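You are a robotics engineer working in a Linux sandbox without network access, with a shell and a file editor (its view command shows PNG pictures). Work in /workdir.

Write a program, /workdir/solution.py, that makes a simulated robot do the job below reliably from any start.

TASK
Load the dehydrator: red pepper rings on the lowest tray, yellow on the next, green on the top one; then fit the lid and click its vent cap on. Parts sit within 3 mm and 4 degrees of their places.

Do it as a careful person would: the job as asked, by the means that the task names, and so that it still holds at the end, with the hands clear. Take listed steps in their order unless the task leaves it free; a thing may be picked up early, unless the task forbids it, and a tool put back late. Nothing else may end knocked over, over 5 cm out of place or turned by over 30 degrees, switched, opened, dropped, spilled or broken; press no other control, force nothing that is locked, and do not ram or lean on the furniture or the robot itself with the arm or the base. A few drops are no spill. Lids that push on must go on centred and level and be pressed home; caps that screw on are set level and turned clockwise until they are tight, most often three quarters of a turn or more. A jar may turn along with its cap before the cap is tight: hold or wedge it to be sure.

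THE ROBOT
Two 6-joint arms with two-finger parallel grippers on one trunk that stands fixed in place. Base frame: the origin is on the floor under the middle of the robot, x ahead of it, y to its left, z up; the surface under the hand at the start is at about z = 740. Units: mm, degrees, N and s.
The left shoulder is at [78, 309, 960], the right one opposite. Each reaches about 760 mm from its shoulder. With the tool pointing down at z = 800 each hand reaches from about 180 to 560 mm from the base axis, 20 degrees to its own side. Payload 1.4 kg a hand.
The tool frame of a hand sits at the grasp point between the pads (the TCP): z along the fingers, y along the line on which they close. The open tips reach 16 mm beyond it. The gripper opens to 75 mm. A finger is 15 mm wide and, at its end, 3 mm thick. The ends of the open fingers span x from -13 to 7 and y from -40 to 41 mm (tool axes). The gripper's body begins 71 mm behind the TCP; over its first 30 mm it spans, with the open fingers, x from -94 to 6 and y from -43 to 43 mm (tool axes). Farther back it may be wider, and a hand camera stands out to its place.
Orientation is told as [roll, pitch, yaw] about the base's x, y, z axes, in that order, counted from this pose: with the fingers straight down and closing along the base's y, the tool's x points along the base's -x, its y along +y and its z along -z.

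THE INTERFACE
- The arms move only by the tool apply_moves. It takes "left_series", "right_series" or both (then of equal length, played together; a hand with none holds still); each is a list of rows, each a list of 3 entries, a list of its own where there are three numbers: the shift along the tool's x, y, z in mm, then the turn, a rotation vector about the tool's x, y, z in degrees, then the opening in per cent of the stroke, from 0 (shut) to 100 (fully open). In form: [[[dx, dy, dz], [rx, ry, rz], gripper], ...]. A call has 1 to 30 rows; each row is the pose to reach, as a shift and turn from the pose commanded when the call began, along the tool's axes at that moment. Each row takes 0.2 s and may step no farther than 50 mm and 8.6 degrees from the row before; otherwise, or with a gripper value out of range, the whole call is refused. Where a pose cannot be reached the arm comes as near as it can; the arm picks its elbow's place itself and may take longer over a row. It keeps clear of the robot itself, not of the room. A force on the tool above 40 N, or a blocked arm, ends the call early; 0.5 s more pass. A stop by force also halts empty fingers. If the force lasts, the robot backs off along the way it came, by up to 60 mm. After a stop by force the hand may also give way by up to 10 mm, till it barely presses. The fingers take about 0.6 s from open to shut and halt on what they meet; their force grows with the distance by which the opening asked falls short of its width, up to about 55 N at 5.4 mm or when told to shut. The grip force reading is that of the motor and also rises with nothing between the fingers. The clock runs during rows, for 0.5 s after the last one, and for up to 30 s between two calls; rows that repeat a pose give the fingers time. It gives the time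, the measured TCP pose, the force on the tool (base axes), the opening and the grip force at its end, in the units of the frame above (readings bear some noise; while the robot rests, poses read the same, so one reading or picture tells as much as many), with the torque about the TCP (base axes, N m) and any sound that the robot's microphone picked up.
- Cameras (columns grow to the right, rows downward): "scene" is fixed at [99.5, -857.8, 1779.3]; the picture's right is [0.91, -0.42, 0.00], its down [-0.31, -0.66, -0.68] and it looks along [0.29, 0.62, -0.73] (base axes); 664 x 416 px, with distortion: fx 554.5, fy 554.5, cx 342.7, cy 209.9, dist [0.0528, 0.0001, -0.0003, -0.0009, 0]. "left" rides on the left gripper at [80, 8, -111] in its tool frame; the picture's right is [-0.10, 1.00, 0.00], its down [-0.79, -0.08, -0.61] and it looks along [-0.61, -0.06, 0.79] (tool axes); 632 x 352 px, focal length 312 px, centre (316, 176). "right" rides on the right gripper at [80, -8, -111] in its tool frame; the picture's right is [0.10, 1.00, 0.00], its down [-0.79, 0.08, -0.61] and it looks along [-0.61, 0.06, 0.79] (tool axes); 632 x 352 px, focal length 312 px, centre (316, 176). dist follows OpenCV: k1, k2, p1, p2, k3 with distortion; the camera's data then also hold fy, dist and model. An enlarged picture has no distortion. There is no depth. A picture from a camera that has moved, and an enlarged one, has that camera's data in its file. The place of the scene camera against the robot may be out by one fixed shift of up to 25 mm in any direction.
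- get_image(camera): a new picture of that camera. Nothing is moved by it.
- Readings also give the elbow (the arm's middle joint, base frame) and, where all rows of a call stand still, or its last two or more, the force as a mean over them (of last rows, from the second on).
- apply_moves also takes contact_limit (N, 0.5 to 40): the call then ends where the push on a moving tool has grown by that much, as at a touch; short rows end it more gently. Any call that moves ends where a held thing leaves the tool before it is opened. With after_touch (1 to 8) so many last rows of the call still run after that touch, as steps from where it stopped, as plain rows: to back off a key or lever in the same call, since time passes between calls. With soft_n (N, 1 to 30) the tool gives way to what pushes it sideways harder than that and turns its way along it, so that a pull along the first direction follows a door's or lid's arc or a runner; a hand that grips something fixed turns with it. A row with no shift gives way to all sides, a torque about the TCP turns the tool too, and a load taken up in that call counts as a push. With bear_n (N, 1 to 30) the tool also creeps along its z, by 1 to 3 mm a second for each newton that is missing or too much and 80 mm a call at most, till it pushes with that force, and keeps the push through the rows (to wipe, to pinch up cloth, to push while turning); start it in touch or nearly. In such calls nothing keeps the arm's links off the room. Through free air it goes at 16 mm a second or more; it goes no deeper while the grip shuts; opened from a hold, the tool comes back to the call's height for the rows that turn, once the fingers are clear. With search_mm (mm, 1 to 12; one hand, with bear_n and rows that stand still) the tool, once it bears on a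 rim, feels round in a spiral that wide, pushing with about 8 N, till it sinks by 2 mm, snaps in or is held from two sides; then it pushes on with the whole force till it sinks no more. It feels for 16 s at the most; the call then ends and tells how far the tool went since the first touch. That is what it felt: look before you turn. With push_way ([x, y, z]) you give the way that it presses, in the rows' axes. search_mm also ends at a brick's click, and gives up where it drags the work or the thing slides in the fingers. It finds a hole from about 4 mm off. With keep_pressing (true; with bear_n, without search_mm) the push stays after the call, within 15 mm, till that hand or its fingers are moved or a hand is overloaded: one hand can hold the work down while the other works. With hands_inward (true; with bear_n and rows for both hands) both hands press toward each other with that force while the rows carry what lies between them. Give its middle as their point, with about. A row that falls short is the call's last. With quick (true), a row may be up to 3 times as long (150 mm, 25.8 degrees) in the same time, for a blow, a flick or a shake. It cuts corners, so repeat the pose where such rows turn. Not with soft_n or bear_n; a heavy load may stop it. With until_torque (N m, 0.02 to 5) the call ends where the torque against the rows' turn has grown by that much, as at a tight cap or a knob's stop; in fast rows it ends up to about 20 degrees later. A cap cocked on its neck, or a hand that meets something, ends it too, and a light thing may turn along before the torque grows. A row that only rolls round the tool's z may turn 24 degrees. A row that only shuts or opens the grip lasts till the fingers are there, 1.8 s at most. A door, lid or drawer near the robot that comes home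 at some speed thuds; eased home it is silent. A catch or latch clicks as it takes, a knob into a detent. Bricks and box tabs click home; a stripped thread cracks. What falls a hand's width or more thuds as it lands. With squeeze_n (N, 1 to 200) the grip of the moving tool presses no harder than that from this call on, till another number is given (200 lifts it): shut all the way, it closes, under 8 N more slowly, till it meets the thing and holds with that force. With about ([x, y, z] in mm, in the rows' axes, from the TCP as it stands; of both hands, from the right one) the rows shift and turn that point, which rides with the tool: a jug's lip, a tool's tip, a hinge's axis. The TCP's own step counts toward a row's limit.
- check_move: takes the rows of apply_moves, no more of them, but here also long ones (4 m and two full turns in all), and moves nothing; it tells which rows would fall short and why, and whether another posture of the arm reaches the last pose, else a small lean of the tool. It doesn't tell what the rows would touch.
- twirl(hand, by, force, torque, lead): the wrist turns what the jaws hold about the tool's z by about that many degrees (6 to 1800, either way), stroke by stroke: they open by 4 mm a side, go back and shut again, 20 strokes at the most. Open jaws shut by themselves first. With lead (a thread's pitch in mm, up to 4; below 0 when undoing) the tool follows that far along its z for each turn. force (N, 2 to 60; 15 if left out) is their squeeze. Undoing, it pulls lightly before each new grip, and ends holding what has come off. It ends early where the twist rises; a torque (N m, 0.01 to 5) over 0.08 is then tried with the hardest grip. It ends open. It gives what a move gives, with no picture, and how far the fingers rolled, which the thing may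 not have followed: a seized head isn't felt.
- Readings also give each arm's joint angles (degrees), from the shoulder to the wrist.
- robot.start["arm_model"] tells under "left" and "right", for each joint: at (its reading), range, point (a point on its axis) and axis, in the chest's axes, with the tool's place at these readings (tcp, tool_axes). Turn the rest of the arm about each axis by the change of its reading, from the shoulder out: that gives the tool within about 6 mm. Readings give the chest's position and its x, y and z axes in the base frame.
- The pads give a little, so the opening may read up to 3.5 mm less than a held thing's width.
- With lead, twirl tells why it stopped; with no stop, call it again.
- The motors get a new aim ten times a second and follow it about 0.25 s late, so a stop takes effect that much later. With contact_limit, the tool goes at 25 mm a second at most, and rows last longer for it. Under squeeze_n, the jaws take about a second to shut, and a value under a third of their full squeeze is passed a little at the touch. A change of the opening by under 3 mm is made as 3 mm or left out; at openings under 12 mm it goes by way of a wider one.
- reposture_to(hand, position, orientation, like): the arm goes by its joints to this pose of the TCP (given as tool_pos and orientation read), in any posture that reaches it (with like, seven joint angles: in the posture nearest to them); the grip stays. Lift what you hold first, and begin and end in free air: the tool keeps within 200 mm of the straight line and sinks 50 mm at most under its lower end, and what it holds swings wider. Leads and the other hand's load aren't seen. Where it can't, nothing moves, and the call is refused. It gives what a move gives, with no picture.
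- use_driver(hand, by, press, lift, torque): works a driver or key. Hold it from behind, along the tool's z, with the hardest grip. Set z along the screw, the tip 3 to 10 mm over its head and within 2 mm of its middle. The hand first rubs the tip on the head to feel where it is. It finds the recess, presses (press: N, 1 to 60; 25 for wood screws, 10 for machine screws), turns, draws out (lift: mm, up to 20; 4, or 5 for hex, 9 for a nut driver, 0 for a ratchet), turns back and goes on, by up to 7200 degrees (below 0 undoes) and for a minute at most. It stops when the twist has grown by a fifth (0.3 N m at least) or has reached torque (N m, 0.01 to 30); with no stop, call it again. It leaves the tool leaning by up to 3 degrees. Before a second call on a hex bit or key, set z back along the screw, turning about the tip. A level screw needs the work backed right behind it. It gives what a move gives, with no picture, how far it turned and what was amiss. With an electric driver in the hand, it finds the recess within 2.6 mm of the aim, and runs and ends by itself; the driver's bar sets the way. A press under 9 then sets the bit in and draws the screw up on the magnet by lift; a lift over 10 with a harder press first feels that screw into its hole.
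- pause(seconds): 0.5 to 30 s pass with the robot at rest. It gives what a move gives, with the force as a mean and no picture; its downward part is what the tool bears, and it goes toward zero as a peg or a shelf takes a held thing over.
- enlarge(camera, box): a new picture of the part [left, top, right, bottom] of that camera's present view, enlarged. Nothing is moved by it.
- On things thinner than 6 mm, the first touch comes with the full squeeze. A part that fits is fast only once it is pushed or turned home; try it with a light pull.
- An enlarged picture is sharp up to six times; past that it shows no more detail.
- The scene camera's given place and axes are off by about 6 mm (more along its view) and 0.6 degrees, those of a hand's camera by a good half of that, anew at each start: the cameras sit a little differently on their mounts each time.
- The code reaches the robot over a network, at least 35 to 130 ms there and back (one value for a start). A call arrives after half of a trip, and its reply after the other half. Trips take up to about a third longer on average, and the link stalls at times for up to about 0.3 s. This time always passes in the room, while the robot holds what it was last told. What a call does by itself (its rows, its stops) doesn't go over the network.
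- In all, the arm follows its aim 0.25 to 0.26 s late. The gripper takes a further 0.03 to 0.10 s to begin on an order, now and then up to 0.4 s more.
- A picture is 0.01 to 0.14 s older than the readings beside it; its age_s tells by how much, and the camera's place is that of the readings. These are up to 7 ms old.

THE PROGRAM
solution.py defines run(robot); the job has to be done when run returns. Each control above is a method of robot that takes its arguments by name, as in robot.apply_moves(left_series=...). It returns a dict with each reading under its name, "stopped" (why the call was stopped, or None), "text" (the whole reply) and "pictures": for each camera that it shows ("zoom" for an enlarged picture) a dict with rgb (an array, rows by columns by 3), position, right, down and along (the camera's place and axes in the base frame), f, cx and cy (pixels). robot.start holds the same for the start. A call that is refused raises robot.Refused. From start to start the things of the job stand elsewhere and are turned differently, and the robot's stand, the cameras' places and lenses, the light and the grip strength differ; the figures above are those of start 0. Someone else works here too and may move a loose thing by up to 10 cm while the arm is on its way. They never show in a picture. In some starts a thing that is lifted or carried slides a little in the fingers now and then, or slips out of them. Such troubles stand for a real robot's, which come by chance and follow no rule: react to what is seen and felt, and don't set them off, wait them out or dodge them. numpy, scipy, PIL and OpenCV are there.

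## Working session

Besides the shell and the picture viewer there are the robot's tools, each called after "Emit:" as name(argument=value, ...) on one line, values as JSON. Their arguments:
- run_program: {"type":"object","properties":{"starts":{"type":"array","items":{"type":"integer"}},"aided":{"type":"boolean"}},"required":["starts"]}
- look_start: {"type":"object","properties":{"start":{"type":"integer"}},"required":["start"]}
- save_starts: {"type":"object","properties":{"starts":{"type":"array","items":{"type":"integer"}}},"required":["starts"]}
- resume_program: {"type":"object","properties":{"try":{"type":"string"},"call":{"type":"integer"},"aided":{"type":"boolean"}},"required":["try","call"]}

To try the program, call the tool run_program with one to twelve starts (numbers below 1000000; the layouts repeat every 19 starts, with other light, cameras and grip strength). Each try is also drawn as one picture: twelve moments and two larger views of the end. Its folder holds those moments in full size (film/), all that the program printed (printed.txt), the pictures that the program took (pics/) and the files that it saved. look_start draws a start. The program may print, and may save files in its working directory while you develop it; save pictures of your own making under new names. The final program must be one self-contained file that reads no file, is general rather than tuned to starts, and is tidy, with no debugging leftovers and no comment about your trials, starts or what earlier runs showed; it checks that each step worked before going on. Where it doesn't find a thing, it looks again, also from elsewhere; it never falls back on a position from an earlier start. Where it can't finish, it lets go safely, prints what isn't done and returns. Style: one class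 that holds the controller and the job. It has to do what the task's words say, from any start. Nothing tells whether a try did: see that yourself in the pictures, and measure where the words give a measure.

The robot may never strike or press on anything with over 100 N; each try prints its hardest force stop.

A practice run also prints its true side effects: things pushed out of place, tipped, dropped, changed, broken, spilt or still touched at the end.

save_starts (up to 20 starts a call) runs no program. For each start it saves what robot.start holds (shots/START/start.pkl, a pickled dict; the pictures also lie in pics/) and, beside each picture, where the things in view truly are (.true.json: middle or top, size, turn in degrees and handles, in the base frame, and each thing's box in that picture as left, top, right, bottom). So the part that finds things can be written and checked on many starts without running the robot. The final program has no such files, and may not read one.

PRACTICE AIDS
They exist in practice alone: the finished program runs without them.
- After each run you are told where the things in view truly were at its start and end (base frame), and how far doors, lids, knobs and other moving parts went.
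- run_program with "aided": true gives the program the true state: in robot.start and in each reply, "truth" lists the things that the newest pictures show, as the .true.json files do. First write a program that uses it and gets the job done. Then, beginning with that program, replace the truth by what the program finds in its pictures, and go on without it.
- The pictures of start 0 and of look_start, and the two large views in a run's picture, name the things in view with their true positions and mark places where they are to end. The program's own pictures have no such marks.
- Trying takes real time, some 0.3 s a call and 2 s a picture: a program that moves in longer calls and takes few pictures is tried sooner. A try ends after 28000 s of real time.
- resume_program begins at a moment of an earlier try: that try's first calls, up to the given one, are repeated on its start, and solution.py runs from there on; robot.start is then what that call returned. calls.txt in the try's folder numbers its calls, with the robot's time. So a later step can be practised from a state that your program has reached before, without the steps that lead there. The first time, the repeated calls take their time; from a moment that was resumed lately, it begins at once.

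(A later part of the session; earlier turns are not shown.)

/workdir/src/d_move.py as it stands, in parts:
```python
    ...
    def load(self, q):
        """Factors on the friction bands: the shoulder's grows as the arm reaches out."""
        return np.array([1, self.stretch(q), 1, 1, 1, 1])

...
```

Emit:
run_program(starts=[114,115,116,117,118,119,120,121,122,123], aided=false)

```text
start 114: the program ran to its end; ended at 2611 s after 1151 calls; force stops 0; side effects: none; picture: runs/042_start114/film.png
truly, at the start (base frame, mm): dehydrator base middle [513.0, 168.0, 771.0], turned -90.0 degrees; drying tray middle [374.0, 406.0, 757.0], turned -4.0 degrees; red pepper ring middle [420.0, -213.0, 758.0], turned 95.0 degrees; red pepper ring middle [327.0, -104.0, 758.0], turned 25.0 degrees; red pepper ring middle [515.0, -211.0, 758.0], turned -164.0 degrees; red pepper ring middle [331.0, 30.0, 758.0], turned -35.0 degrees; drying tray middle [408.0, 646.0, 757.0], turned 7.0 degrees; yellow pepper ring middle [684.0, 164.0, 748.0], turned 42.0 degrees; yellow pepper ring middle [459.0, -300.0, 758.0], turned -155.0 degrees; yellow pepper ring middle [376.0, -375.0, 748.0], turned -81.0 degrees; yellow pepper ring middle [546.0, -372.0, 748.0], turned -77.0 degrees; drying tray middle [619.0, 422.0, 757.0], turned 5.0 degrees; green pepper ring middle [683.0, 56.0, 748.0], turned -60.0 degrees; green pepper ring middle [333.0, -275.0, 758.0], turned 35.0 degrees; green pepper ring middle [413.0, -58.0, 758.0], turned 1.0 degrees; green pepper ring middle [500.0, -133.0, 758.0], turned 165.0 degrees
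truly, at the end (base frame, mm): dehydrator base middle [513.0, 168.0, 771.0], turned -90.0 degrees; drying tray middle [513.0, 167.0, 812.0], turned -39.0 degrees; red pepper ring middle [553.0, 129.0, 807.0], turned 90.0 degrees; red pepper ring middle [552.0, 206.0, 807.0], turned 178.0 degrees; red pepper ring middle [475.0, 129.0, 807.0], turned 1.0 degrees; drying tray middle [514.0, 167.0, 839.0], turned -60.0 degrees; yellow pepper ring middle [553.0, 129.0, 834.0], turned 0.0 degrees; yellow pepper ring middle [476.0, 205.0, 834.0], turned -91.0 degrees; yellow pepper ring middle [476.0, 129.0, 834.0], turned 89.0 degrees; yellow pepper ring middle [553.0, 207.0, 834.0], turned -91.0 degrees; drying tray middle [514.0, 167.0, 866.0], turned -20.0 degrees; green pepper ring middle [611.0, -3.0, 766.0], turned -68.0 degrees; green pepper ring middle [475.0, 128.0, 861.0], turned 89.0 degrees; green pepper ring middle [475.0, 206.0, 861.0], turned 0.0 degrees; green pepper ring middle [553.0, 129.0, 861.0], turned 180.0 degrees; dehydrator lid middle [744.0, -228.0, 759.0], turned -40.0 degrees
Stopped: a green pepper ring was not found. Not done: lay the green rings; fit the lid; click the vent cap on.

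start 115: the program ran to its end; ended at 1629 s after 857 calls; force stops 0; side effects: none; picture: runs/042_start115/film.png
truly, at the start (base frame, mm): dehydrator base middle [413.0, 318.0, 771.0], turned -90.0 degrees; drying tray middle [283.0, 585.0, 757.0], turned 3.0 degrees; red pepper ring middle [329.0, -63.0, 758.0], turned 12.0 degrees; red pepper ring middle [520.0, -46.0, 748.0], turned 88.0 degrees; red pepper ring middle [514.0, -160.0, 748.0], turned -173.0 degrees; red pepper ring middle [236.0, 106.0, 758.0], turned 55.0 degrees; drying tray middle [323.0, 835.0, 757.0], turned -81.0 degrees; yellow pepper ring middle [349.0, 149.0, 758.0], turned -151.0 degrees; yellow pepper ring middle [331.0, -148.0, 758.0], turned 28.0 degrees; yellow pepper ring middle [241.0, -65.0, 758.0], turned 37.0 degrees; yellow pepper ring middle [419.0, -193.0, 758.0], turned 128.0 degrees; drying tray middle [526.0, 580.0, 757.0], turned 14.0 degrees; green pepper ring middle [456.0, 54.0, 758.0], turned -10.0 degrees; green pepper ring middle [274.0, -234.0, 748.0], turned -56.0 degrees; green pepper ring middle [583.0, 377.0, 748.0], turned -30.0 degrees; green pepper ring middle [328.0, 24.0, 758.0], turned 67.0 degrees
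truly, at the end (base frame, mm): dehydrator base middle [413.0, 318.0, 771.0], turned -90.0 degrees; drying tray middle [413.0, 317.0, 812.0], turned -50.0 degrees; red pepper ring middle [374.0, 279.0, 807.0], turned 89.0 degrees; red pepper ring middle [452.0, 279.0, 807.0], turned 90.0 degrees; red pepper ring middle [451.0, 356.0, 807.0], turned 179.0 degrees; red pepper ring middle [375.0, 356.0, 807.0], turned 89.0 degrees; drying tray middle [414.0, 318.0, 866.0], turned -140.0 degrees; yellow pepper ring middle [374.0, 279.0, 834.0], turned -89.0 degrees; yellow pepper ring middle [452.0, 279.0, 834.0], turned 89.0 degrees; yellow pepper ring middle [375.0, 356.0, 834.0], turned 89.0 degrees; yellow pepper ring middle [452.0, 357.0, 834.0], turned 180.0 degrees; drying tray middle [413.0, 318.0, 839.0], turned -11.0 degrees; green pepper ring middle [453.0, 358.0, 861.0], turned 90.0 degrees; green pepper ring middle [453.0, 279.0, 861.0], turned 0.0 degrees; green pepper ring middle [375.0, 279.0, 861.0], turned -90.0 degrees; green pepper ring middle [375.0, 356.0, 861.0], turned 88.0 degrees

start 116: the program ran to its end; ended at 1523 s after 820 calls; force stops 0; side effects: none; picture: runs/042_start116/film.png
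truly, at the start (base frame, mm): dehydrator base middle [440.0, 220.0, 771.0], turned -87.0 degrees; drying tray middle [277.0, 454.0, 757.0], turned 3.0 degrees; red pepper ring middle [325.0, -150.0, 758.0], turned 10.0 degrees; red pepper ring middle [239.0, -64.0, 758.0], turned 23.0 degrees; red pepper ring middle [411.0, -149.0, 758.0], turned 73.0 degrees; red pepper ring middle [252.0, 51.0, 758.0], turned -102.0 degrees; drying tray middle [308.0, 696.0, 757.0], turned 7.0 degrees; yellow pepper ring middle [326.0, 21.0, 758.0], turned 82.0 degrees; yellow pepper ring middle [336.0, -332.0, 748.0], turned 41.0 degrees; yellow pepper ring middle [238.0, -148.0, 758.0], turned 36.0 degrees; yellow pepper ring middle [438.0, -276.0, 758.0], turned 114.0 degrees; drying tray middle [528.0, 509.0, 757.0], turned -11.0 degrees; green pepper ring middle [437.0, -49.0, 758.0], turned 106.0 degrees; green pepper ring middle [304.0, -233.0, 758.0], turned 151.0 degrees; green pepper ring middle [471.0, 48.0, 755.0], turned -178.0 degrees; green pepper ring middle [328.0, -62.0, 758.0], turned 65.0 degrees
truly, at the end (base frame, mm): dehydrator base middle [440.0, 220.0, 771.0], turned -87.0 degrees; drying tray middle [439.0, 220.0, 812.0], turned -57.0 degrees; red pepper ring middle [402.0, 179.0, 807.0], turned -178.0 degrees; red pepper ring middle [475.0, 261.0, 807.0], turned -87.0 degrees; red pepper ring middle [481.0, 184.0, 807.0], turned 92.0 degrees; red pepper ring middle [400.0, 256.0, 807.0], turned -86.0 degrees; drying tray middle [439.0, 220.0, 839.0], turned -67.0 degrees; yellow pepper ring middle [399.0, 257.0, 834.0], turned 92.0 degrees; yellow pepper ring middle [481.0, 184.0, 834.0], turned -176.0 degrees; yellow pepper ring middle [403.0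, 180.0, 834.0], turned 4.0 degrees; yellow pepper ring middle [476.0, 262.0, 834.0], turned -87.0 degrees; drying tray middle [439.0, 221.0, 866.0], turned -47.0 degrees; green pepper ring middle [481.0, 184.0, 861.0], turned 94.0 degrees; green pepper ring middle [403.0, 180.0, 861.0], turned -86.0 degrees; green pepper ring middle [476.0, 261.0, 861.0], turned -177.0 degrees; green pepper ring middle [399.0, 256.0, 861.0], turned 92.0 degrees

start 117: the program ran to its end; ended at 1612 s after 855 calls; force stops 0; side effects: none; picture: runs/042_start117/film.png
truly, at the start (base frame, mm): dehydrator base middle [463.0, 318.0, 771.0], turned -90.0 degrees; drying tray middle [333.0, 542.0, 757.0], turned 2.0 degrees; red pepper ring middle [375.0, -50.0, 758.0], turned 10.0 degrees; red pepper ring middle [334.0, 32.0, 758.0], turned -80.0 degrees; red pepper ring middle [278.0, -242.0, 748.0], turned -157.0 degrees; red pepper ring middle [341.0, 121.0, 758.0], turned -136.0 degrees; drying tray middle [327.0, 813.0, 757.0], turned 87.0 degrees; yellow pepper ring middle [640.0, 239.0, 748.0], turned -147.0 degrees; yellow pepper ring middle [414.0, -199.0, 755.0], turned -148.0 degrees; yellow pepper ring middle [288.0, -48.0, 758.0], turned 36.0 degrees; yellow pepper ring middle [494.0, -150.0, 758.0], turned -175.0 degrees; drying tray middle [576.0, 608.0, 757.0], turned 12.0 degrees; green pepper ring middle [498.0, 31.0, 758.0], turned -98.0 degrees; green pepper ring middle [666.0, -178.0, 748.0], turned 41.0 degrees; green pepper ring middle [518.0, 154.0, 755.0], turned -107.0 degrees; green pepper ring middle [420.0, 150.0, 758.0], turned 99.0 degrees
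truly, at the end (base frame, mm): dehydrator base middle [463.0, 318.0, 771.0], turned -90.0 degrees; drying tray middle [463.0, 317.0, 812.0], turned -40.0 degrees; red pepper ring middle [502.0, 279.0, 807.0], turned -179.0 degrees; red pepper ring middle [424.0, 356.0, 807.0], turned 1.0 degrees; red pepper ring middle [502.0, 356.0, 807.0], turned 179.0 degrees; red pepper ring middle [425.0, 278.0, 807.0], turned -92.0 degrees; drying tray middle [463.0, 318.0, 839.0], turned 31.0 degrees; yellow pepper ring middle [501.0, 279.0, 834.0], turned -180.0 degrees; yellow pepper ring middle [425.0, 356.0, 834.0], turned 0.0 degrees; yellow pepper ring middle [424.0, 279.0, 834.0], turned 91.0 degrees; yellow pepper ring middle [502.0, 357.0, 834.0], turned -90.0 degrees; drying tray middle [463.0, 318.0, 866.0], turned -19.0 degrees; green pepper ring middle [502.0, 357.0, 861.0], turned 0.0 degrees; green pepper ring middle [426.0, 279.0, 861.0], turned 90.0 degrees; green pepper ring middle [503.0, 279.0, 861.0], turned -178.0 degrees; green pepper ring middle [424.0, 355.0, 861.0], turned 89.0 degrees

start 118: the program ran to its end; ended at 1617 s after 843 calls; force stops 0; side effects: none; picture: runs/042_start118/film.png
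truly, at the start (base frame, mm): dehydrator base middle [454.0, 262.0, 771.0], turned -95.0 degrees; drying tray middle [275.0, 519.0, 757.0], turned 5.0 degrees; red pepper ring middle [355.0, -89.0, 758.0], turned -171.0 degrees; red pepper ring middle [230.0, -15.0, 758.0], turned 24.0 degrees; red pepper ring middle [561.0, 88.0, 748.0], turned -54.0 degrees; red pepper ring middle [228.0, 71.0, 758.0], turned 54.0 degrees; drying tray middle [396.0, 772.0, 757.0], turned 94.0 degrees; yellow pepper ring middle [316.0, 71.0, 758.0], turned 83.0 degrees; yellow pepper ring middle [272.0, -189.0, 758.0], turned -46.0 degrees; yellow pepper ring middle [273.0, -94.0, 758.0], turned 81.0 degrees; yellow pepper ring middle [428.0, -129.0, 758.0], turned -77.0 degrees; drying tray middle [499.0, 500.0, 757.0], turned -1.0 degrees; green pepper ring middle [442.0, -19.0, 758.0], turned -151.0 degrees; green pepper ring middle [322.0, -290.0, 748.0], turned -13.0 degrees; green pepper ring middle [402.0, 73.0, 758.0], turned 79.0 degrees; green pepper ring middle [318.0, -12.0, 758.0], turned 66.0 degrees
truly, at the end (base frame, mm): dehydrator base middle [454.0, 262.0, 771.0], turned -95.0 degrees; drying tray middle [455.0, 262.0, 812.0], turned -55.0 degrees; red pepper ring middle [413.0, 226.0, 807.0], turned -97.0 degrees; red pepper ring middle [491.0, 220.0, 807.0], turned 175.0 degrees; red pepper ring middle [496.0, 298.0, 807.0], turned -5.0 degrees; red pepper ring middle [419.0, 303.0, 807.0], turned 85.0 degrees; drying tray middle [454.0, 262.0, 866.0], turned 36.0 degrees; yellow pepper ring middle [419.0, 303.0, 834.0], turned 85.0 degrees; yellow pepper ring middle [490.0, 220.0, 834.0], turned -4.0 degrees; yellow pepper ring middle [413.0, 228.0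, 834.0], turned 176.0 degrees; yellow pepper ring middle [496.0, 298.0, 834.0], turned -4.0 degrees; drying tray middle [455.0, 262.0, 839.0], turned -24.0 degrees; green pepper ring middle [490.0, 221.0, 861.0], turned 176.0 degrees; green pepper ring middle [497.0, 299.0, 861.0], turned 85.0 degrees; green pepper ring middle [412.0, 227.0, 861.0], turned 85.0 degrees; green pepper ring middle [419.0, 303.0, 861.0], turned 84.0 degrees

start 119: the program ran to its end; ended at 1705 s after 898 calls; force stops 0; side effects: none; picture: runs/042_start119/film.png
truly, at the start (base frame, mm): dehydrator base middle [467.0, 219.0, 771.0], turned -93.0 degrees; drying tray middle [334.0, 455.0, 757.0], turned 5.0 degrees; red pepper ring middle [279.0, -282.0, 755.0], turned -66.0 degrees; red pepper ring middle [272.0, -52.0, 758.0], turned 20.0 degrees; red pepper ring middle [470.0, -156.0, 758.0], turned -73.0 degrees; red pepper ring middle [284.0, 46.0, 758.0], turned -119.0 degrees; drying tray middle [358.0, 696.0, 757.0], turned 7.0 degrees; yellow pepper ring middle [408.0, 65.0, 758.0], turned 174.0 degrees; yellow pepper ring middle [575.0, -262.0, 748.0], turned -175.0 degrees; yellow pepper ring middle [267.0, -136.0, 758.0], turned 33.0 degrees; yellow pepper ring middle [360.0, -247.0, 758.0], turned -104.0 degrees; drying tray middle [580.0, 519.0, 757.0], turned 4.0 degrees; green pepper ring middle [638.0, 124.0, 748.0], turned -126.0 degrees; green pepper ring middle [398.0, -340.0, 748.0], turned -98.0 degrees; green pepper ring middle [491.0, 61.0, 756.0], turned 110.0 degrees; green pepper ring middle [462.0, -30.0, 758.0], turned -166.0 degrees
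truly, at the end (base frame, mm): dehydrator base middle [467.0, 219.0, 771.0], turned -93.0 degrees; drying tray middle [468.0, 218.0, 812.0], turned -33.0 degrees; red pepper ring middle [505.0, 178.0, 807.0], turned 87.0 degrees; red pepper ring middle [431.0, 260.0, 807.0], turned 88.0 degrees; red pepper ring middle [509.0, 255.0, 807.0], turned -2.0 degrees; red pepper ring middle [427.0, 181.0, 807.0], turned -95.0 degrees; drying tray middle [468.0, 219.0, 839.0], turned -53.0 degrees; yellow pepper ring middle [428.0, 183.0, 834.0], turned -92.0 degrees; yellow pepper ring middle [509.0, 256.0, 834.0], turned -92.0 degrees; yellow pepper ring middle [431.0, 259.0, 834.0], turned 87.0 degrees; yellow pepper ring middle [504.0, 179.0, 834.0], turned -93.0 degrees; drying tray middle [468.0, 220.0, 866.0], turned -33.0 degrees; green pepper ring middle [508.0, 256.0, 861.0], turned -92.0 degrees; green pepper ring middle [426.0, 182.0, 861.0], turned -3.0 degrees; green pepper ring middle [431.0, 259.0, 861.0], turned 177.0 degrees; green pepper ring middle [505.0, 179.0, 861.0], turned 178.0 degrees

start 120: the program ran to its end; ended at 2060 s after 1051 calls; force stops 0; side effects: none; picture: runs/042_start120/film.png
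truly, at the start (base frame, mm): dehydrator base middle [509.0, 362.0, 771.0], turned -89.0 degrees; drying tray middle [393.0, 613.0, 757.0], turned 0.0 degrees; red pepper ring middle [635.0, 190.0, 748.0], turned -65.0 degrees; red pepper ring middle [345.0, 95.0, 758.0], turned 23.0 degrees; red pepper ring middle [427.0, -183.0, 748.0], turned 82.0 degrees; red pepper ring middle [345.0, 181.0, 758.0], turned 53.0 degrees; drying tray middle [408.0, 846.0, 757.0], turned 7.0 degrees; yellow pepper ring middle [534.0, 138.0, 758.0], turned 65.0 degrees; yellow pepper ring middle [430.0, -77.0, 758.0], turned 25.0 degrees; yellow pepper ring middle [401.0, 4.0, 758.0], turned 98.0 degrees; yellow pepper ring middle [517.0, -78.0, 758.0], turned 40.0 degrees; drying tray middle [626.0, 630.0, 757.0], turned 14.0 degrees; green pepper ring middle [640.0, -166.0, 748.0], turned 50.0 degrees; green pepper ring middle [351.0, -144.0, 754.0], turned -12.0 degrees; green pepper ring middle [668.0, 345.0, 748.0], turned -29.0 degrees; green pepper ring middle [433.0, 96.0, 758.0], turned 64.0 degrees
truly, at the end (base frame, mm): dehydrator base middle [573.0, 384.0, 771.0], turned -90.0 degrees; drying tray middle [575.0, 384.0, 812.0], turned -31.0 degrees; red pepper ring middle [613.0, 345.0, 807.0], turned -90.0 degrees; red pepper ring middle [537.0, 424.0, 807.0], turned 90.0 degrees; red pepper ring middle [613.0, 422.0, 807.0], turned 180.0 degrees; red pepper ring middle [535.0, 347.0, 807.0], turned 90.0 degrees; drying tray middle [575.0, 384.0, 839.0], turned -31.0 degrees; yellow pepper ring middle [538.0, 423.0, 834.0], turned 89.0 degrees; yellow pepper ring middle [616.0, 422.0, 834.0], turned 91.0 degrees; yellow pepper ring middle [537.0, 346.0,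 834.0], turned 179.0 degrees; yellow pepper ring middle [614.0, 345.0, 834.0], turned 89.0 degrees; drying tray middle [574.0, 384.0, 866.0], turned -11.0 degrees; green pepper ring middle [614.0, 345.0, 861.0], turned 90.0 degrees; green pepper ring middle [614.0, 422.0, 861.0], turned 90.0 degrees; green pepper ring middle [535.0, 345.0, 861.0], turned -91.0 degrees; green pepper ring middle [536.0, 422.0, 861.0], turned -2.0 degrees

start 121: the program ran to its end; ended at 1446 s after 789 calls; force stops 0; side effects: none; picture: runs/042_start121/film.png
truly, at the start (base frame, mm): dehydrator base middle [505.0, 263.0, 771.0], turned -89.0 degrees; drying tray middle [289.0, 501.0, 757.0], turned 1.0 degrees; red pepper ring middle [286.0, 164.0, 748.0], turned 140.0 degrees; red pepper ring middle [317.0, 258.0, 748.0], turned -51.0 degrees; red pepper ring middle [411.0, -99.0, 758.0], turned 73.0 degrees; red pepper ring middle [239.0, 72.0, 758.0], turned 53.0 degrees; drying tray middle [305.0, 735.0, 757.0], turned 9.0 degrees; yellow pepper ring middle [326.0, 71.0, 758.0], turned 82.0 degrees; yellow pepper ring middle [252.0, -223.0, 758.0], turned 170.0 degrees; yellow pepper ring middle [238.0, -98.0, 758.0], turned 36.0 degrees; yellow pepper ring middle [443.0, -10.0, 758.0], turned -77.0 degrees; drying tray middle [520.0, 538.0, 757.0], turned 5.0 degrees; green pepper ring middle [580.0, 98.0, 748.0], turned 159.0 degrees; green pepper ring middle [537.0, -260.0, 748.0], turned 138.0 degrees; green pepper ring middle [413.0, 90.0, 758.0], turned 3.0 degrees; green pepper ring middle [328.0, -12.0, 758.0], turned 65.0 degrees
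truly, at the end (base frame, mm): dehydrator base middle [505.0, 263.0, 771.0], turned -89.0 degrees; drying tray middle [505.0, 263.0, 812.0], turned -39.0 degrees; red pepper ring middle [465.0, 300.0, 807.0], turned 179.0 degrees; red pepper ring middle [543.0, 302.0, 807.0], turned 1.0 degrees; red pepper ring middle [544.0, 224.0, 807.0], turned 90.0 degrees; red pepper ring middle [467.0, 223.0, 807.0], turned -179.0 degrees; drying tray middle [505.0, 262.0, 839.0], turned -59.0 degrees; yellow pepper ring middle [467.0, 223.0, 834.0], turned -179.0 degrees; yellow pepper ring middle [545.0, 224.0, 834.0], turned -89.0 degrees; yellow pepper ring middle [466.0, 300.0, 834.0], turned 90.0 degrees; yellow pepper ring middle [544.0, 302.0, 834.0], turned 1.0 degrees; drying tray middle [505.0, 263.0, 866.0], turned -39.0 degrees; green pepper ring middle [543.0, 302.0, 861.0], turned -178.0 degrees; green pepper ring middle [545.0, 225.0, 861.0], turned 0.0 degrees; green pepper ring middle [467.0, 224.0, 861.0], turned 91.0 degrees; green pepper ring middle [466.0, 300.0, 861.0], turned 89.0 degrees

start 122: the program ran to its end; ended at 1571 s after 854 calls; force stops 0; side effects: none; picture: runs/042_start122/film.png
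truly, at the start (base frame, mm): dehydrator base middle [511.0, 286.0, 771.0], turned -91.0 degrees; drying tray middle [393.0, 513.0, 757.0], turned 0.0 degrees; red pepper ring middle [407.0, -89.0, 758.0], turned 11.0 degrees; red pepper ring middle [517.0, -164.0, 758.0], turned -5.0 degrees; red pepper ring middle [531.0, -85.0, 758.0], turned 165.0 degrees; red pepper ring middle [315.0, 80.0, 758.0], turned 55.0 degrees; drying tray middle [419.0, 739.0, 757.0], turned 7.0 degrees; yellow pepper ring middle [419.0, 83.0, 758.0], turned 129.0 degrees; yellow pepper ring middle [451.0, -288.0, 748.0], turned 27.0 degrees; yellow pepper ring middle [320.0, -90.0, 758.0], turned 37.0 degrees; yellow pepper ring middle [422.0, -170.0, 758.0], turned 148.0 degrees; drying tray middle [666.0, 665.0, 757.0], turned -171.0 degrees; green pepper ring middle [516.0, 77.0, 758.0], turned -62.0 degrees; green pepper ring middle [323.0, -177.0, 758.0], turned 35.0 degrees; green pepper ring middle [696.0, 152.0, 748.0], turned 85.0 degrees; green pepper ring middle [435.0, -8.0, 758.0], turned -100.0 degrees
truly, at the end (base frame, mm): dehydrator base middle [511.0, 286.0, 771.0], turned -91.0 degrees; drying tray middle [510.0, 287.0, 812.0], turned -33.0 degrees; red pepper ring middle [549.0, 324.0, 807.0], turned 87.0 degrees; red pepper ring middle [471.0, 248.0, 807.0], turned 91.0 degrees; red pepper ring middle [472.0, 327.0, 807.0], turned 90.0 degrees; drying tray middle [511.0, 286.0, 839.0], turned -41.0 degrees; yellow pepper ring middle [472.0, 249.0, 834.0], turned 178.0 degrees; yellow pepper ring middle [550.0, 323.0, 834.0], turned 88.0 degrees; yellow pepper ring middle [473.0, 325.0, 834.0], turned 88.0 degrees; yellow pepper ring middle [547.0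, 247.0, 834.0], turned 178.0 degrees; drying tray middle [510.0, 285.0, 866.0], turned 159.0 degrees; green pepper ring middle [548.0, 246.0, 861.0], turned -91.0 degrees; green pepper ring middle [549.0, 324.0, 861.0], turned 89.0 degrees; green pepper ring middle [473.0, 325.0, 861.0], turned 87.0 degrees; green pepper ring middle [470.0, 248.0, 861.0], turned -91.0 degrees; dehydrator lid middle [510.0, 285.0, 895.0], turned 47.0 degrees

start 123: the program ran to its end; ended at 1579 s after 832 calls; force stops 0; side effects: none; picture: runs/042_start123/film.png
truly, at the start (base frame, mm): dehydrator base middle [460.0, 206.0, 771.0], turned 1.0 degrees; drying tray middle [271.0, 435.0, 757.0], turned 1.0 degrees; red pepper ring middle [330.0, -145.0, 758.0], turned 9.0 degrees; red pepper ring middle [244.0, -58.0, 758.0], turned 23.0 degrees; red pepper ring middle [409.0, -335.0, 748.0], turned -48.0 degrees; red pepper ring middle [410.0, 21.0, 758.0], turned -177.0 degrees; drying tray middle [376.0, 724.0, 757.0], turned -93.0 degrees; yellow pepper ring middle [332.0, 26.0, 758.0], turned 81.0 degrees; yellow pepper ring middle [289.0, -233.0, 758.0], turned -85.0 degrees; yellow pepper ring middle [242.0, -142.0, 758.0], turned 35.0 degrees; yellow pepper ring middle [429.0, -155.0, 758.0], turned 124.0 degrees; drying tray middle [503.0, 445.0, 757.0], turned 1.0 degrees; green pepper ring middle [566.0, 43.0, 748.0], turned 161.0 degrees; green pepper ring middle [308.0, -331.0, 748.0], turned 135.0 degrees; green pepper ring middle [424.0, -65.0, 758.0], turned 89.0 degrees; green pepper ring middle [333.0, -57.0, 758.0], turned 64.0 degrees
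truly, at the end (base frame, mm): dehydrator base middle [460.0, 206.0, 771.0], turned 1.0 degrees; drying tray middle [460.0, 205.0, 812.0], turned -38.0 degrees; red pepper ring middle [500.0, 168.0, 807.0], turned 90.0 degrees; red pepper ring middle [421.0, 165.0, 807.0], turned 92.0 degrees; red pepper ring middle [498.0, 244.0, 807.0], turned 2.0 degrees; red pepper ring middle [421.0, 243.0, 807.0], turned 180.0 degrees; drying tray middle [460.0, 205.0, 866.0], turned -149.0 degrees; yellow pepper ring middle [421.0, 243.0, 834.0], turned 90.0 degrees; yellow pepper ring middle [499.0, 167.0, 834.0], turned 1.0 degrees; yellow pepper ring middle [423.0, 166.0, 834.0], turned 91.0 degrees; yellow pepper ring middle [498.0, 245.0, 834.0], turned -179.0 degrees; drying tray middle [460.0, 205.0, 839.0], turned -29.0 degrees; green pepper ring middle [498.0, 245.0, 861.0], turned -178.0 degrees; green pepper ring middle [424.0, 166.0, 861.0], turned -179.0 degrees; green pepper ring middle [501.0, 168.0, 861.0], turned 92.0 degrees; green pepper ring middle [421.0, 244.0, 861.0], turned 90.0 degrees
```

View /workdir/runs/042_start114/film.png

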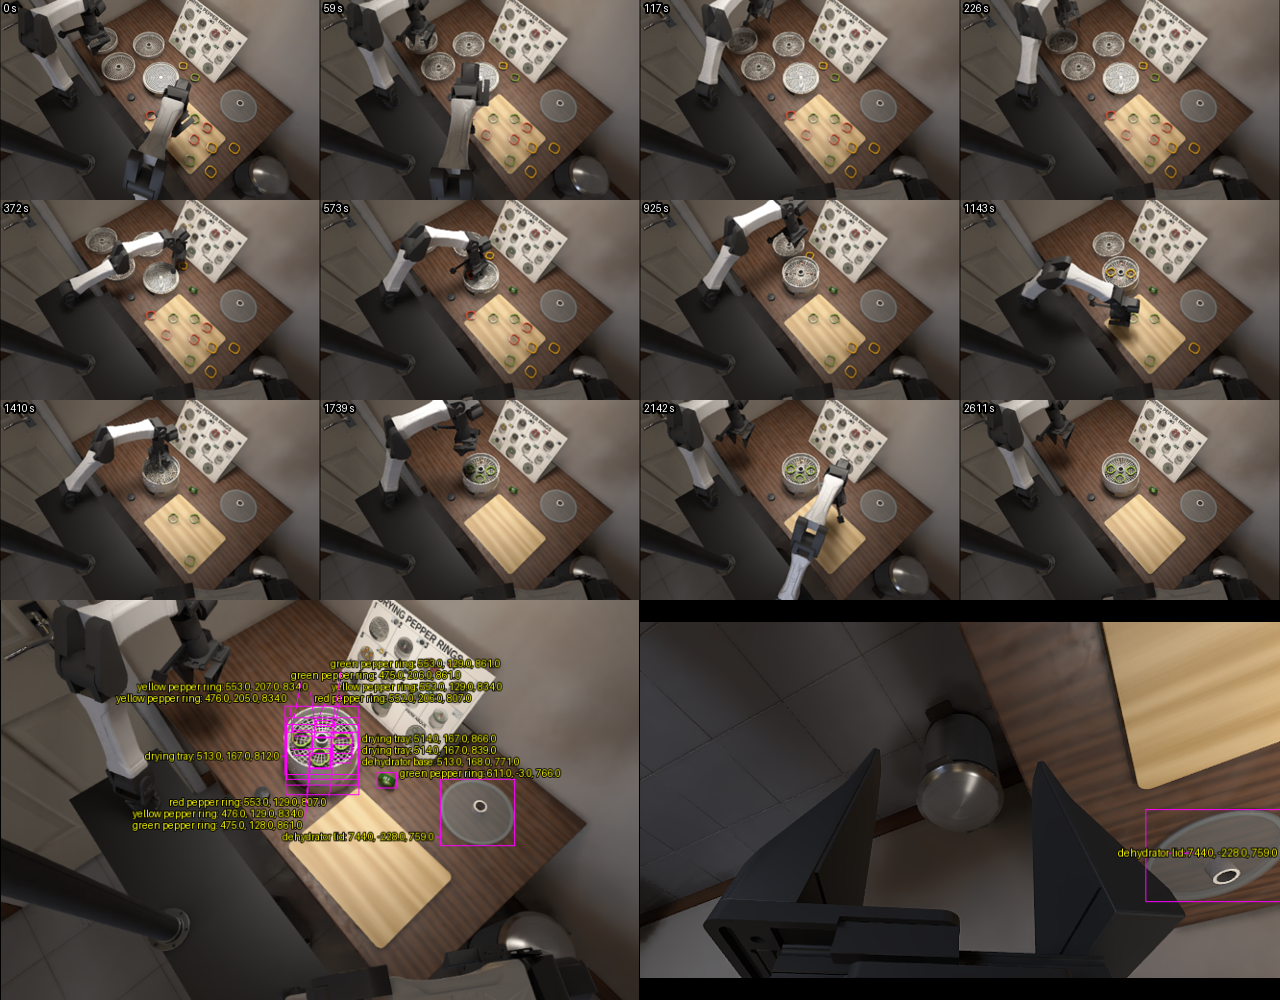

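```bash
cd /workdir/runs/042_start114; ls; ls film; ls pics | wc -l; head -5 calls.txt; cat printed.txt; du -sh /workdir/runs; df -h /workdir | tail -1
```

```text
calls.txt
film
film.png
pics
printed.txt
solution.py
00_0s.png
01_59s.png
02_117s.png
03_226s.png
04_372s.png
05_573s.png
06_925s.png
07_1143s.png
08_1410s.png
09_1739s.png
10_2142s.png
11_2611s.png
904
1 0.8 s reposture_to
2 1.5 s reposture_to
3 5.3 s apply_moves
4 8.3 s apply_moves
5 8.3 s get_image
Stopped: a green pepper ring was not found. Not done: lay the green rings; fit the lid; click the vent cap on.
18G	/workdir/runs
/dev/vda        252G   20G   63G  24% /
```

```bash
cd /workdir/runs/042_start114; ls pics | head -20; awk '$2>200 && $2<380' calls.txt | tr '\n' ';' ; cat ../../dev/mont.py
```

```text
000_left.json
000_left.png
000_right.json
000_right.png
000_scene.json
000_scene.png
006_left.json
006_left.png
009_left.json
009_left.png
011_left.json
011_left.png
014_left.json
014_left.png
016_left.json
016_left.png
019_left.json
019_left.png
021_left.json
021_left.png
81 200.3 s apply_moves;82 204.1 s apply_moves;83 204.1 s get_image;84 208.3 s apply_moves;85 211.7 s apply_moves;86 214.2 s apply_moves;87 214.3 s get_image;88 219.7 s apply_moves;89 222.3 s apply_moves;90 225.7 s apply_moves;91 225.7 s get_image;92 231.1 s apply_moves;93 231.1 s get_image;94 242.2 s apply_moves;95 245.2 s apply_moves;96 245.2 s get_image;97 250.4 s apply_moves;98 250.5 s get_image;99 258.5 s apply_moves;100 263.2 s apply_moves;101 263.3 s get_image;102 268.5 s apply_moves;103 268.5 s get_image;104 280.8 s apply_moves;105 280.8 s get_image;106 286.1 s apply_moves;107 289.4 s apply_moves;108 292.0 s apply_moves;109 292.0 s get_image;110 294.5 s apply_moves;111 294.5 s get_image;112 297.7 s apply_moves;113 297.8 s get_image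;114 301.4 s apply_moves;115 301.5 s get_image;116 304.8 s apply_moves;117 304.9 s get_image;118 309.1 s apply_moves;119 309.1 s get_image;120 316.1 s apply_moves;121 316.2 s get_image;122 319.0 s apply_moves;123 319.1 s get_image;124 321.9 s apply_moves;125 324.2 s apply_moves;126 328.3 s apply_moves;127 331.6 s apply_moves;128 334.6 s apply_moves;129 337.5 s apply_moves;130 340.5 s apply_moves;131 343.4 s apply_moves;132 346.0 s apply_moves;133 348.6 s apply_moves;134 352.7 s apply_moves;135 356.7 s apply_moves;136 356.7 s get_image;137 361.7 s apply_moves;138 361.8 s get_image;139 367.3 s apply_moves;140 367.4 s get_image;141 372.4 s apply_moves;142 372.5 s get_image;143 375.9 s apply_moves;144 375.9 s get_image;145 378.7 s apply_moves;import sys
from PIL import Image, ImageDraw
def mont(files,out,cols=3,scale=1.0):
    ims=[Image.open(f).convert('RGB') for f in files]
    w=int(max(i.width for i in ims)*scale);h=int(max(i.height for i in ims)*scale)
    rows=(len(ims)+cols-1)//cols
    M=Image.new('RGB',(w*cols,h*rows))
    for k,i in enumerate(ims):
        i=i.resize((int(i.width*scale),int(i.height*scale)),Image.LANCZOS)
        ImageDraw.Draw(i).text((3,3),files[k][-32:],fill=(255,255,0))
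        M.paste(i,((k%cols)*w,(k//cols)*h))
    M.save(out)
if __name__=='__main__':
    mont(sys.argv[4:],sys.argv[1],int(sys.argv[2]),float(sys.argv[3]))
```

```bash
cd /workdir/runs/042_start114; ls pics/*.png | sed 's/pics\///' | sed -n 45,66p | tr '\n' ' '; python3 ../../dev/mont.py /workdir/dev/m1.png 2 1.0 $(ls pics/*.png | grep -E '/(11[89]|12[0-9]|13[0-9])_' | head -6)
```

```text
1024_right.png 1027_left.png 1029_right.png 1033_left.png 1036_right.png 1038_right.png 1040_right.png 1043_left.png 1045_left.png 1047_left.png 1052_right.png 1056_left.png 105_left.png 1060_right.png 1064_left.png 1068_right.png 1072_left.png 1074_right.png 1077_left.png 1079_right.png 1082_left.png 1084_right.png 
```

View /workdir/dev/m1.png

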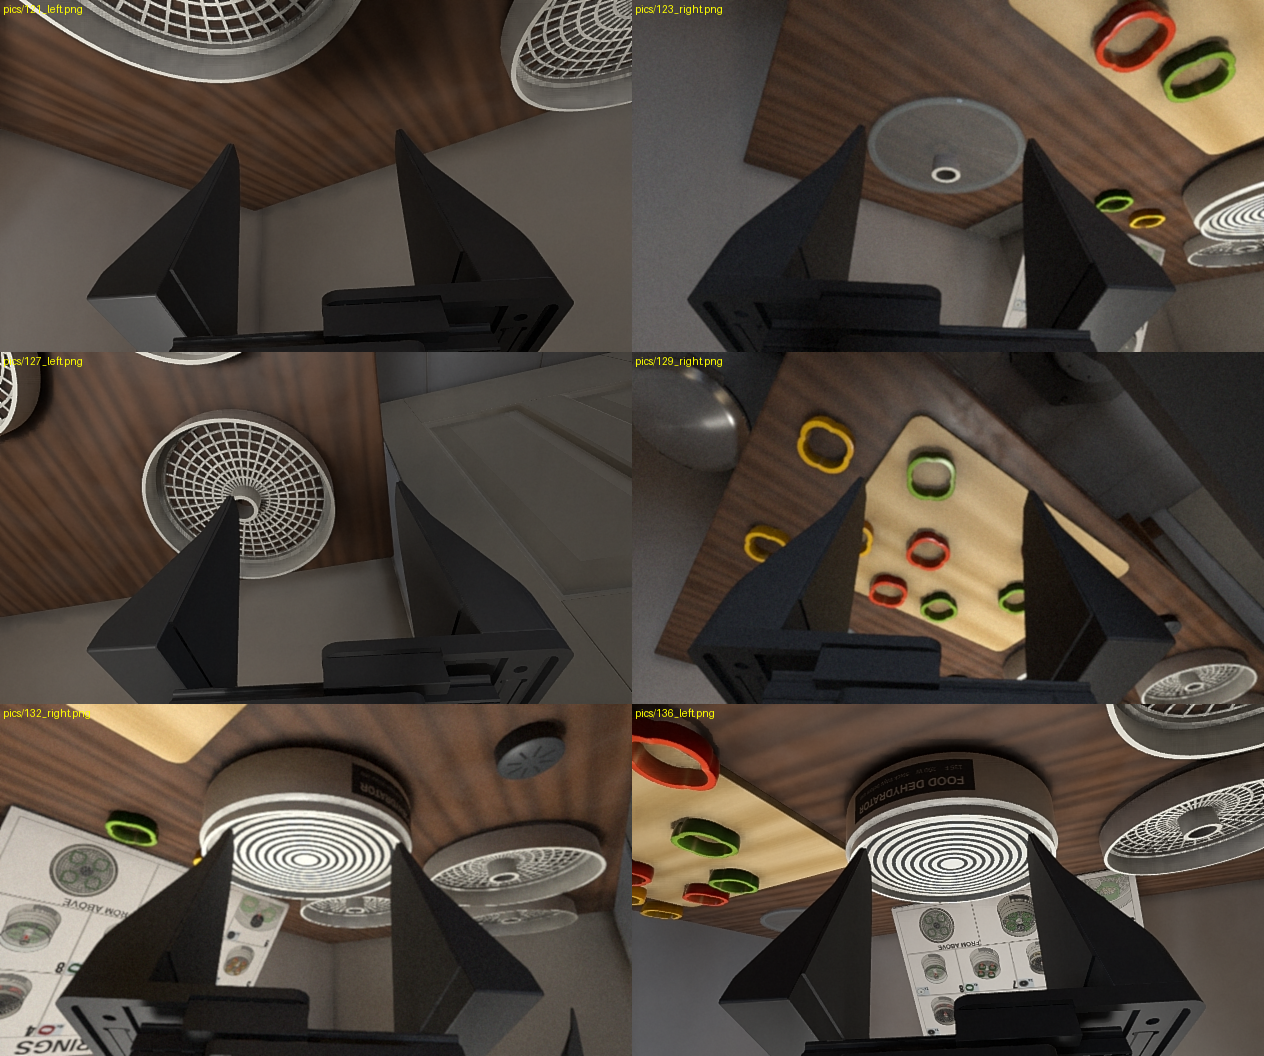

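```bash
cd /workdir/runs/042_start114; ls pics/*.png | sed 's/pics\///' | sort -n | awk -F_ '$1>136 && $1<220' | tr '\n' ' '; python3 ../../dev/mont.py /workdir/dev/m1.png 2 1.0 $(ls pics/*.png | sed 's/pics\///' | sort -n | awk -F_ '$1>140 {print "pics/"$0}' | head -6)
```

```text
138_left.png 141_left.png 143_left.png 145_left.png 147_left.png 150_left.png 152_left.png 167_left.png 169_left.png 171_left.png 174_left.png 176_left.png 180_left.png 183_left.png 187_left.png 189_left.png 191_left.png 208_left.png 212_zoom.png 215_zoom.png 217_left.png 219_left.png 
```

View /workdir/dev/m1.png

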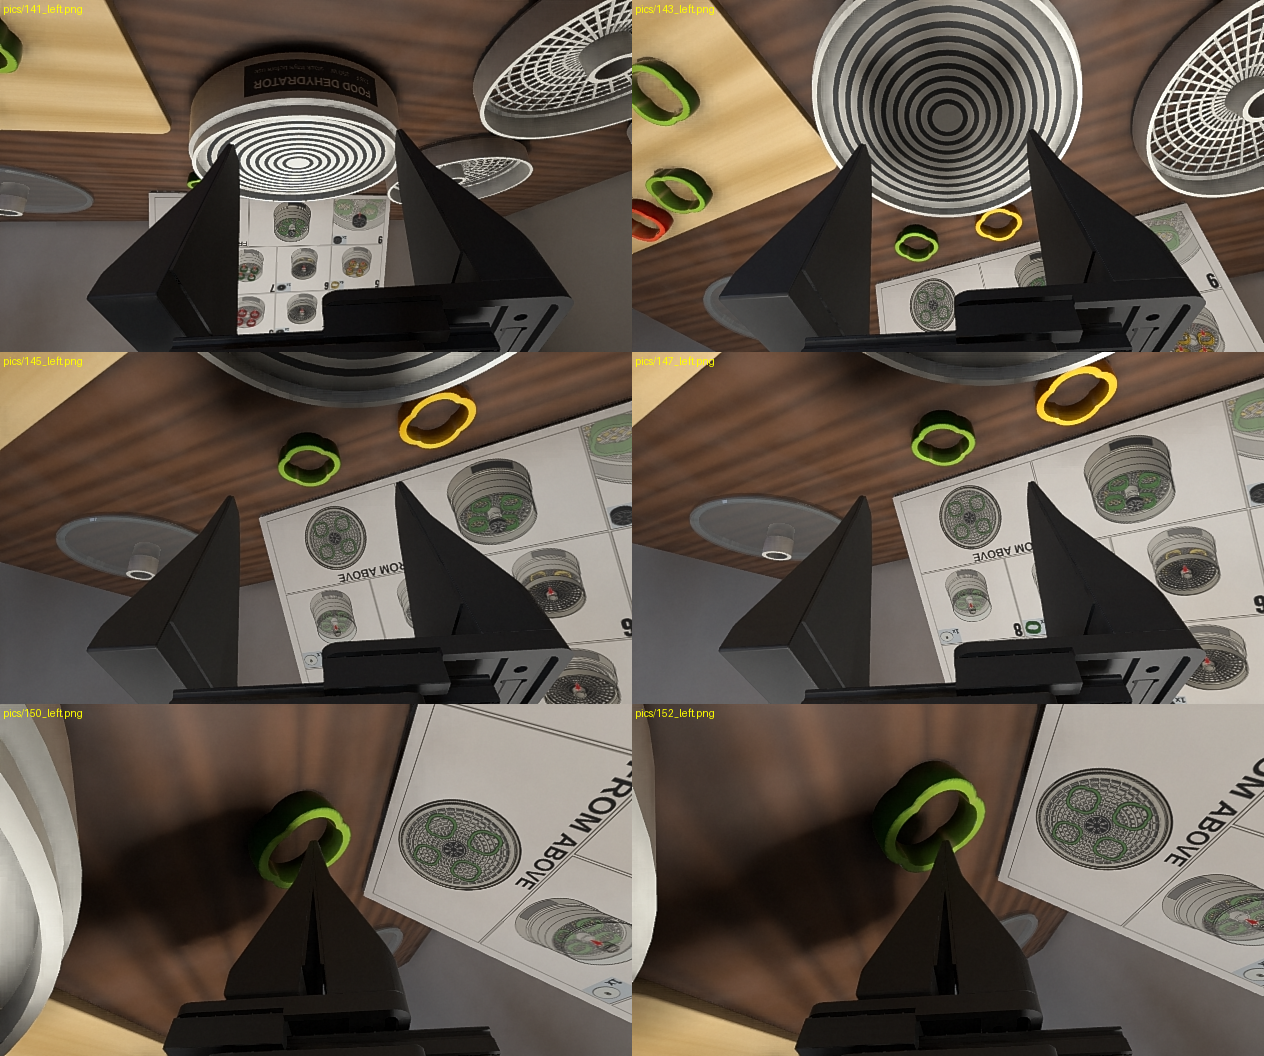

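```bash
cd /workdir/runs/042_start114; python3 ../../dev/mont.py /workdir/dev/m1.png 2 1.0 pics/{167,169,171,174,176,180}_left.png; python3 - <<'E'
import json,numpy as np
for n in (150,152,167,169):
    d=json.load(open(f'pics/{n}_left.json'));print(n,d)
E
```

```text
150 {'position': [626.2, 171.4, 854.1], 'right': [0.8346, 0.1098, 0.5399], 'down': [-0.4058, -0.5403, 0.7372], 'along': [0.3726, -0.8343, -0.4063], 'f': 311.7, 'cx': 316.0, 'cy': 176.0, 'age_s': 0.039}
152 {'position': [626.9, 159.3, 848.5], 'right': [0.8222, 0.1039, 0.5597], 'down': [-0.4353, -0.5189, 0.7357], 'along': [0.3669, -0.8485, -0.3813], 'f': 311.7, 'cx': 316.0, 'cy': 176.0, 'age_s': 0.048}
167 {'position': [426.1, 84.3, 958.4], 'right': [0.5592, 0.8289, -0.0135], 'down': [0.3897, -0.2484, 0.8868], 'along': [0.7317, -0.5012, -0.4619], 'f': 311.7, 'cx': 316.0, 'cy': 176.0, 'age_s': 0.035}
169 {'position': [373.1, 2.7, 982.8], 'right': [0.1565, 0.9862, -0.0544], 'down': [0.4865, -0.029, 0.8732], 'along': [0.8596, -0.1631, -0.4843], 'f': 311.7, 'cx': 316.0, 'cy': 176.0, 'age_s': 0.026}
```

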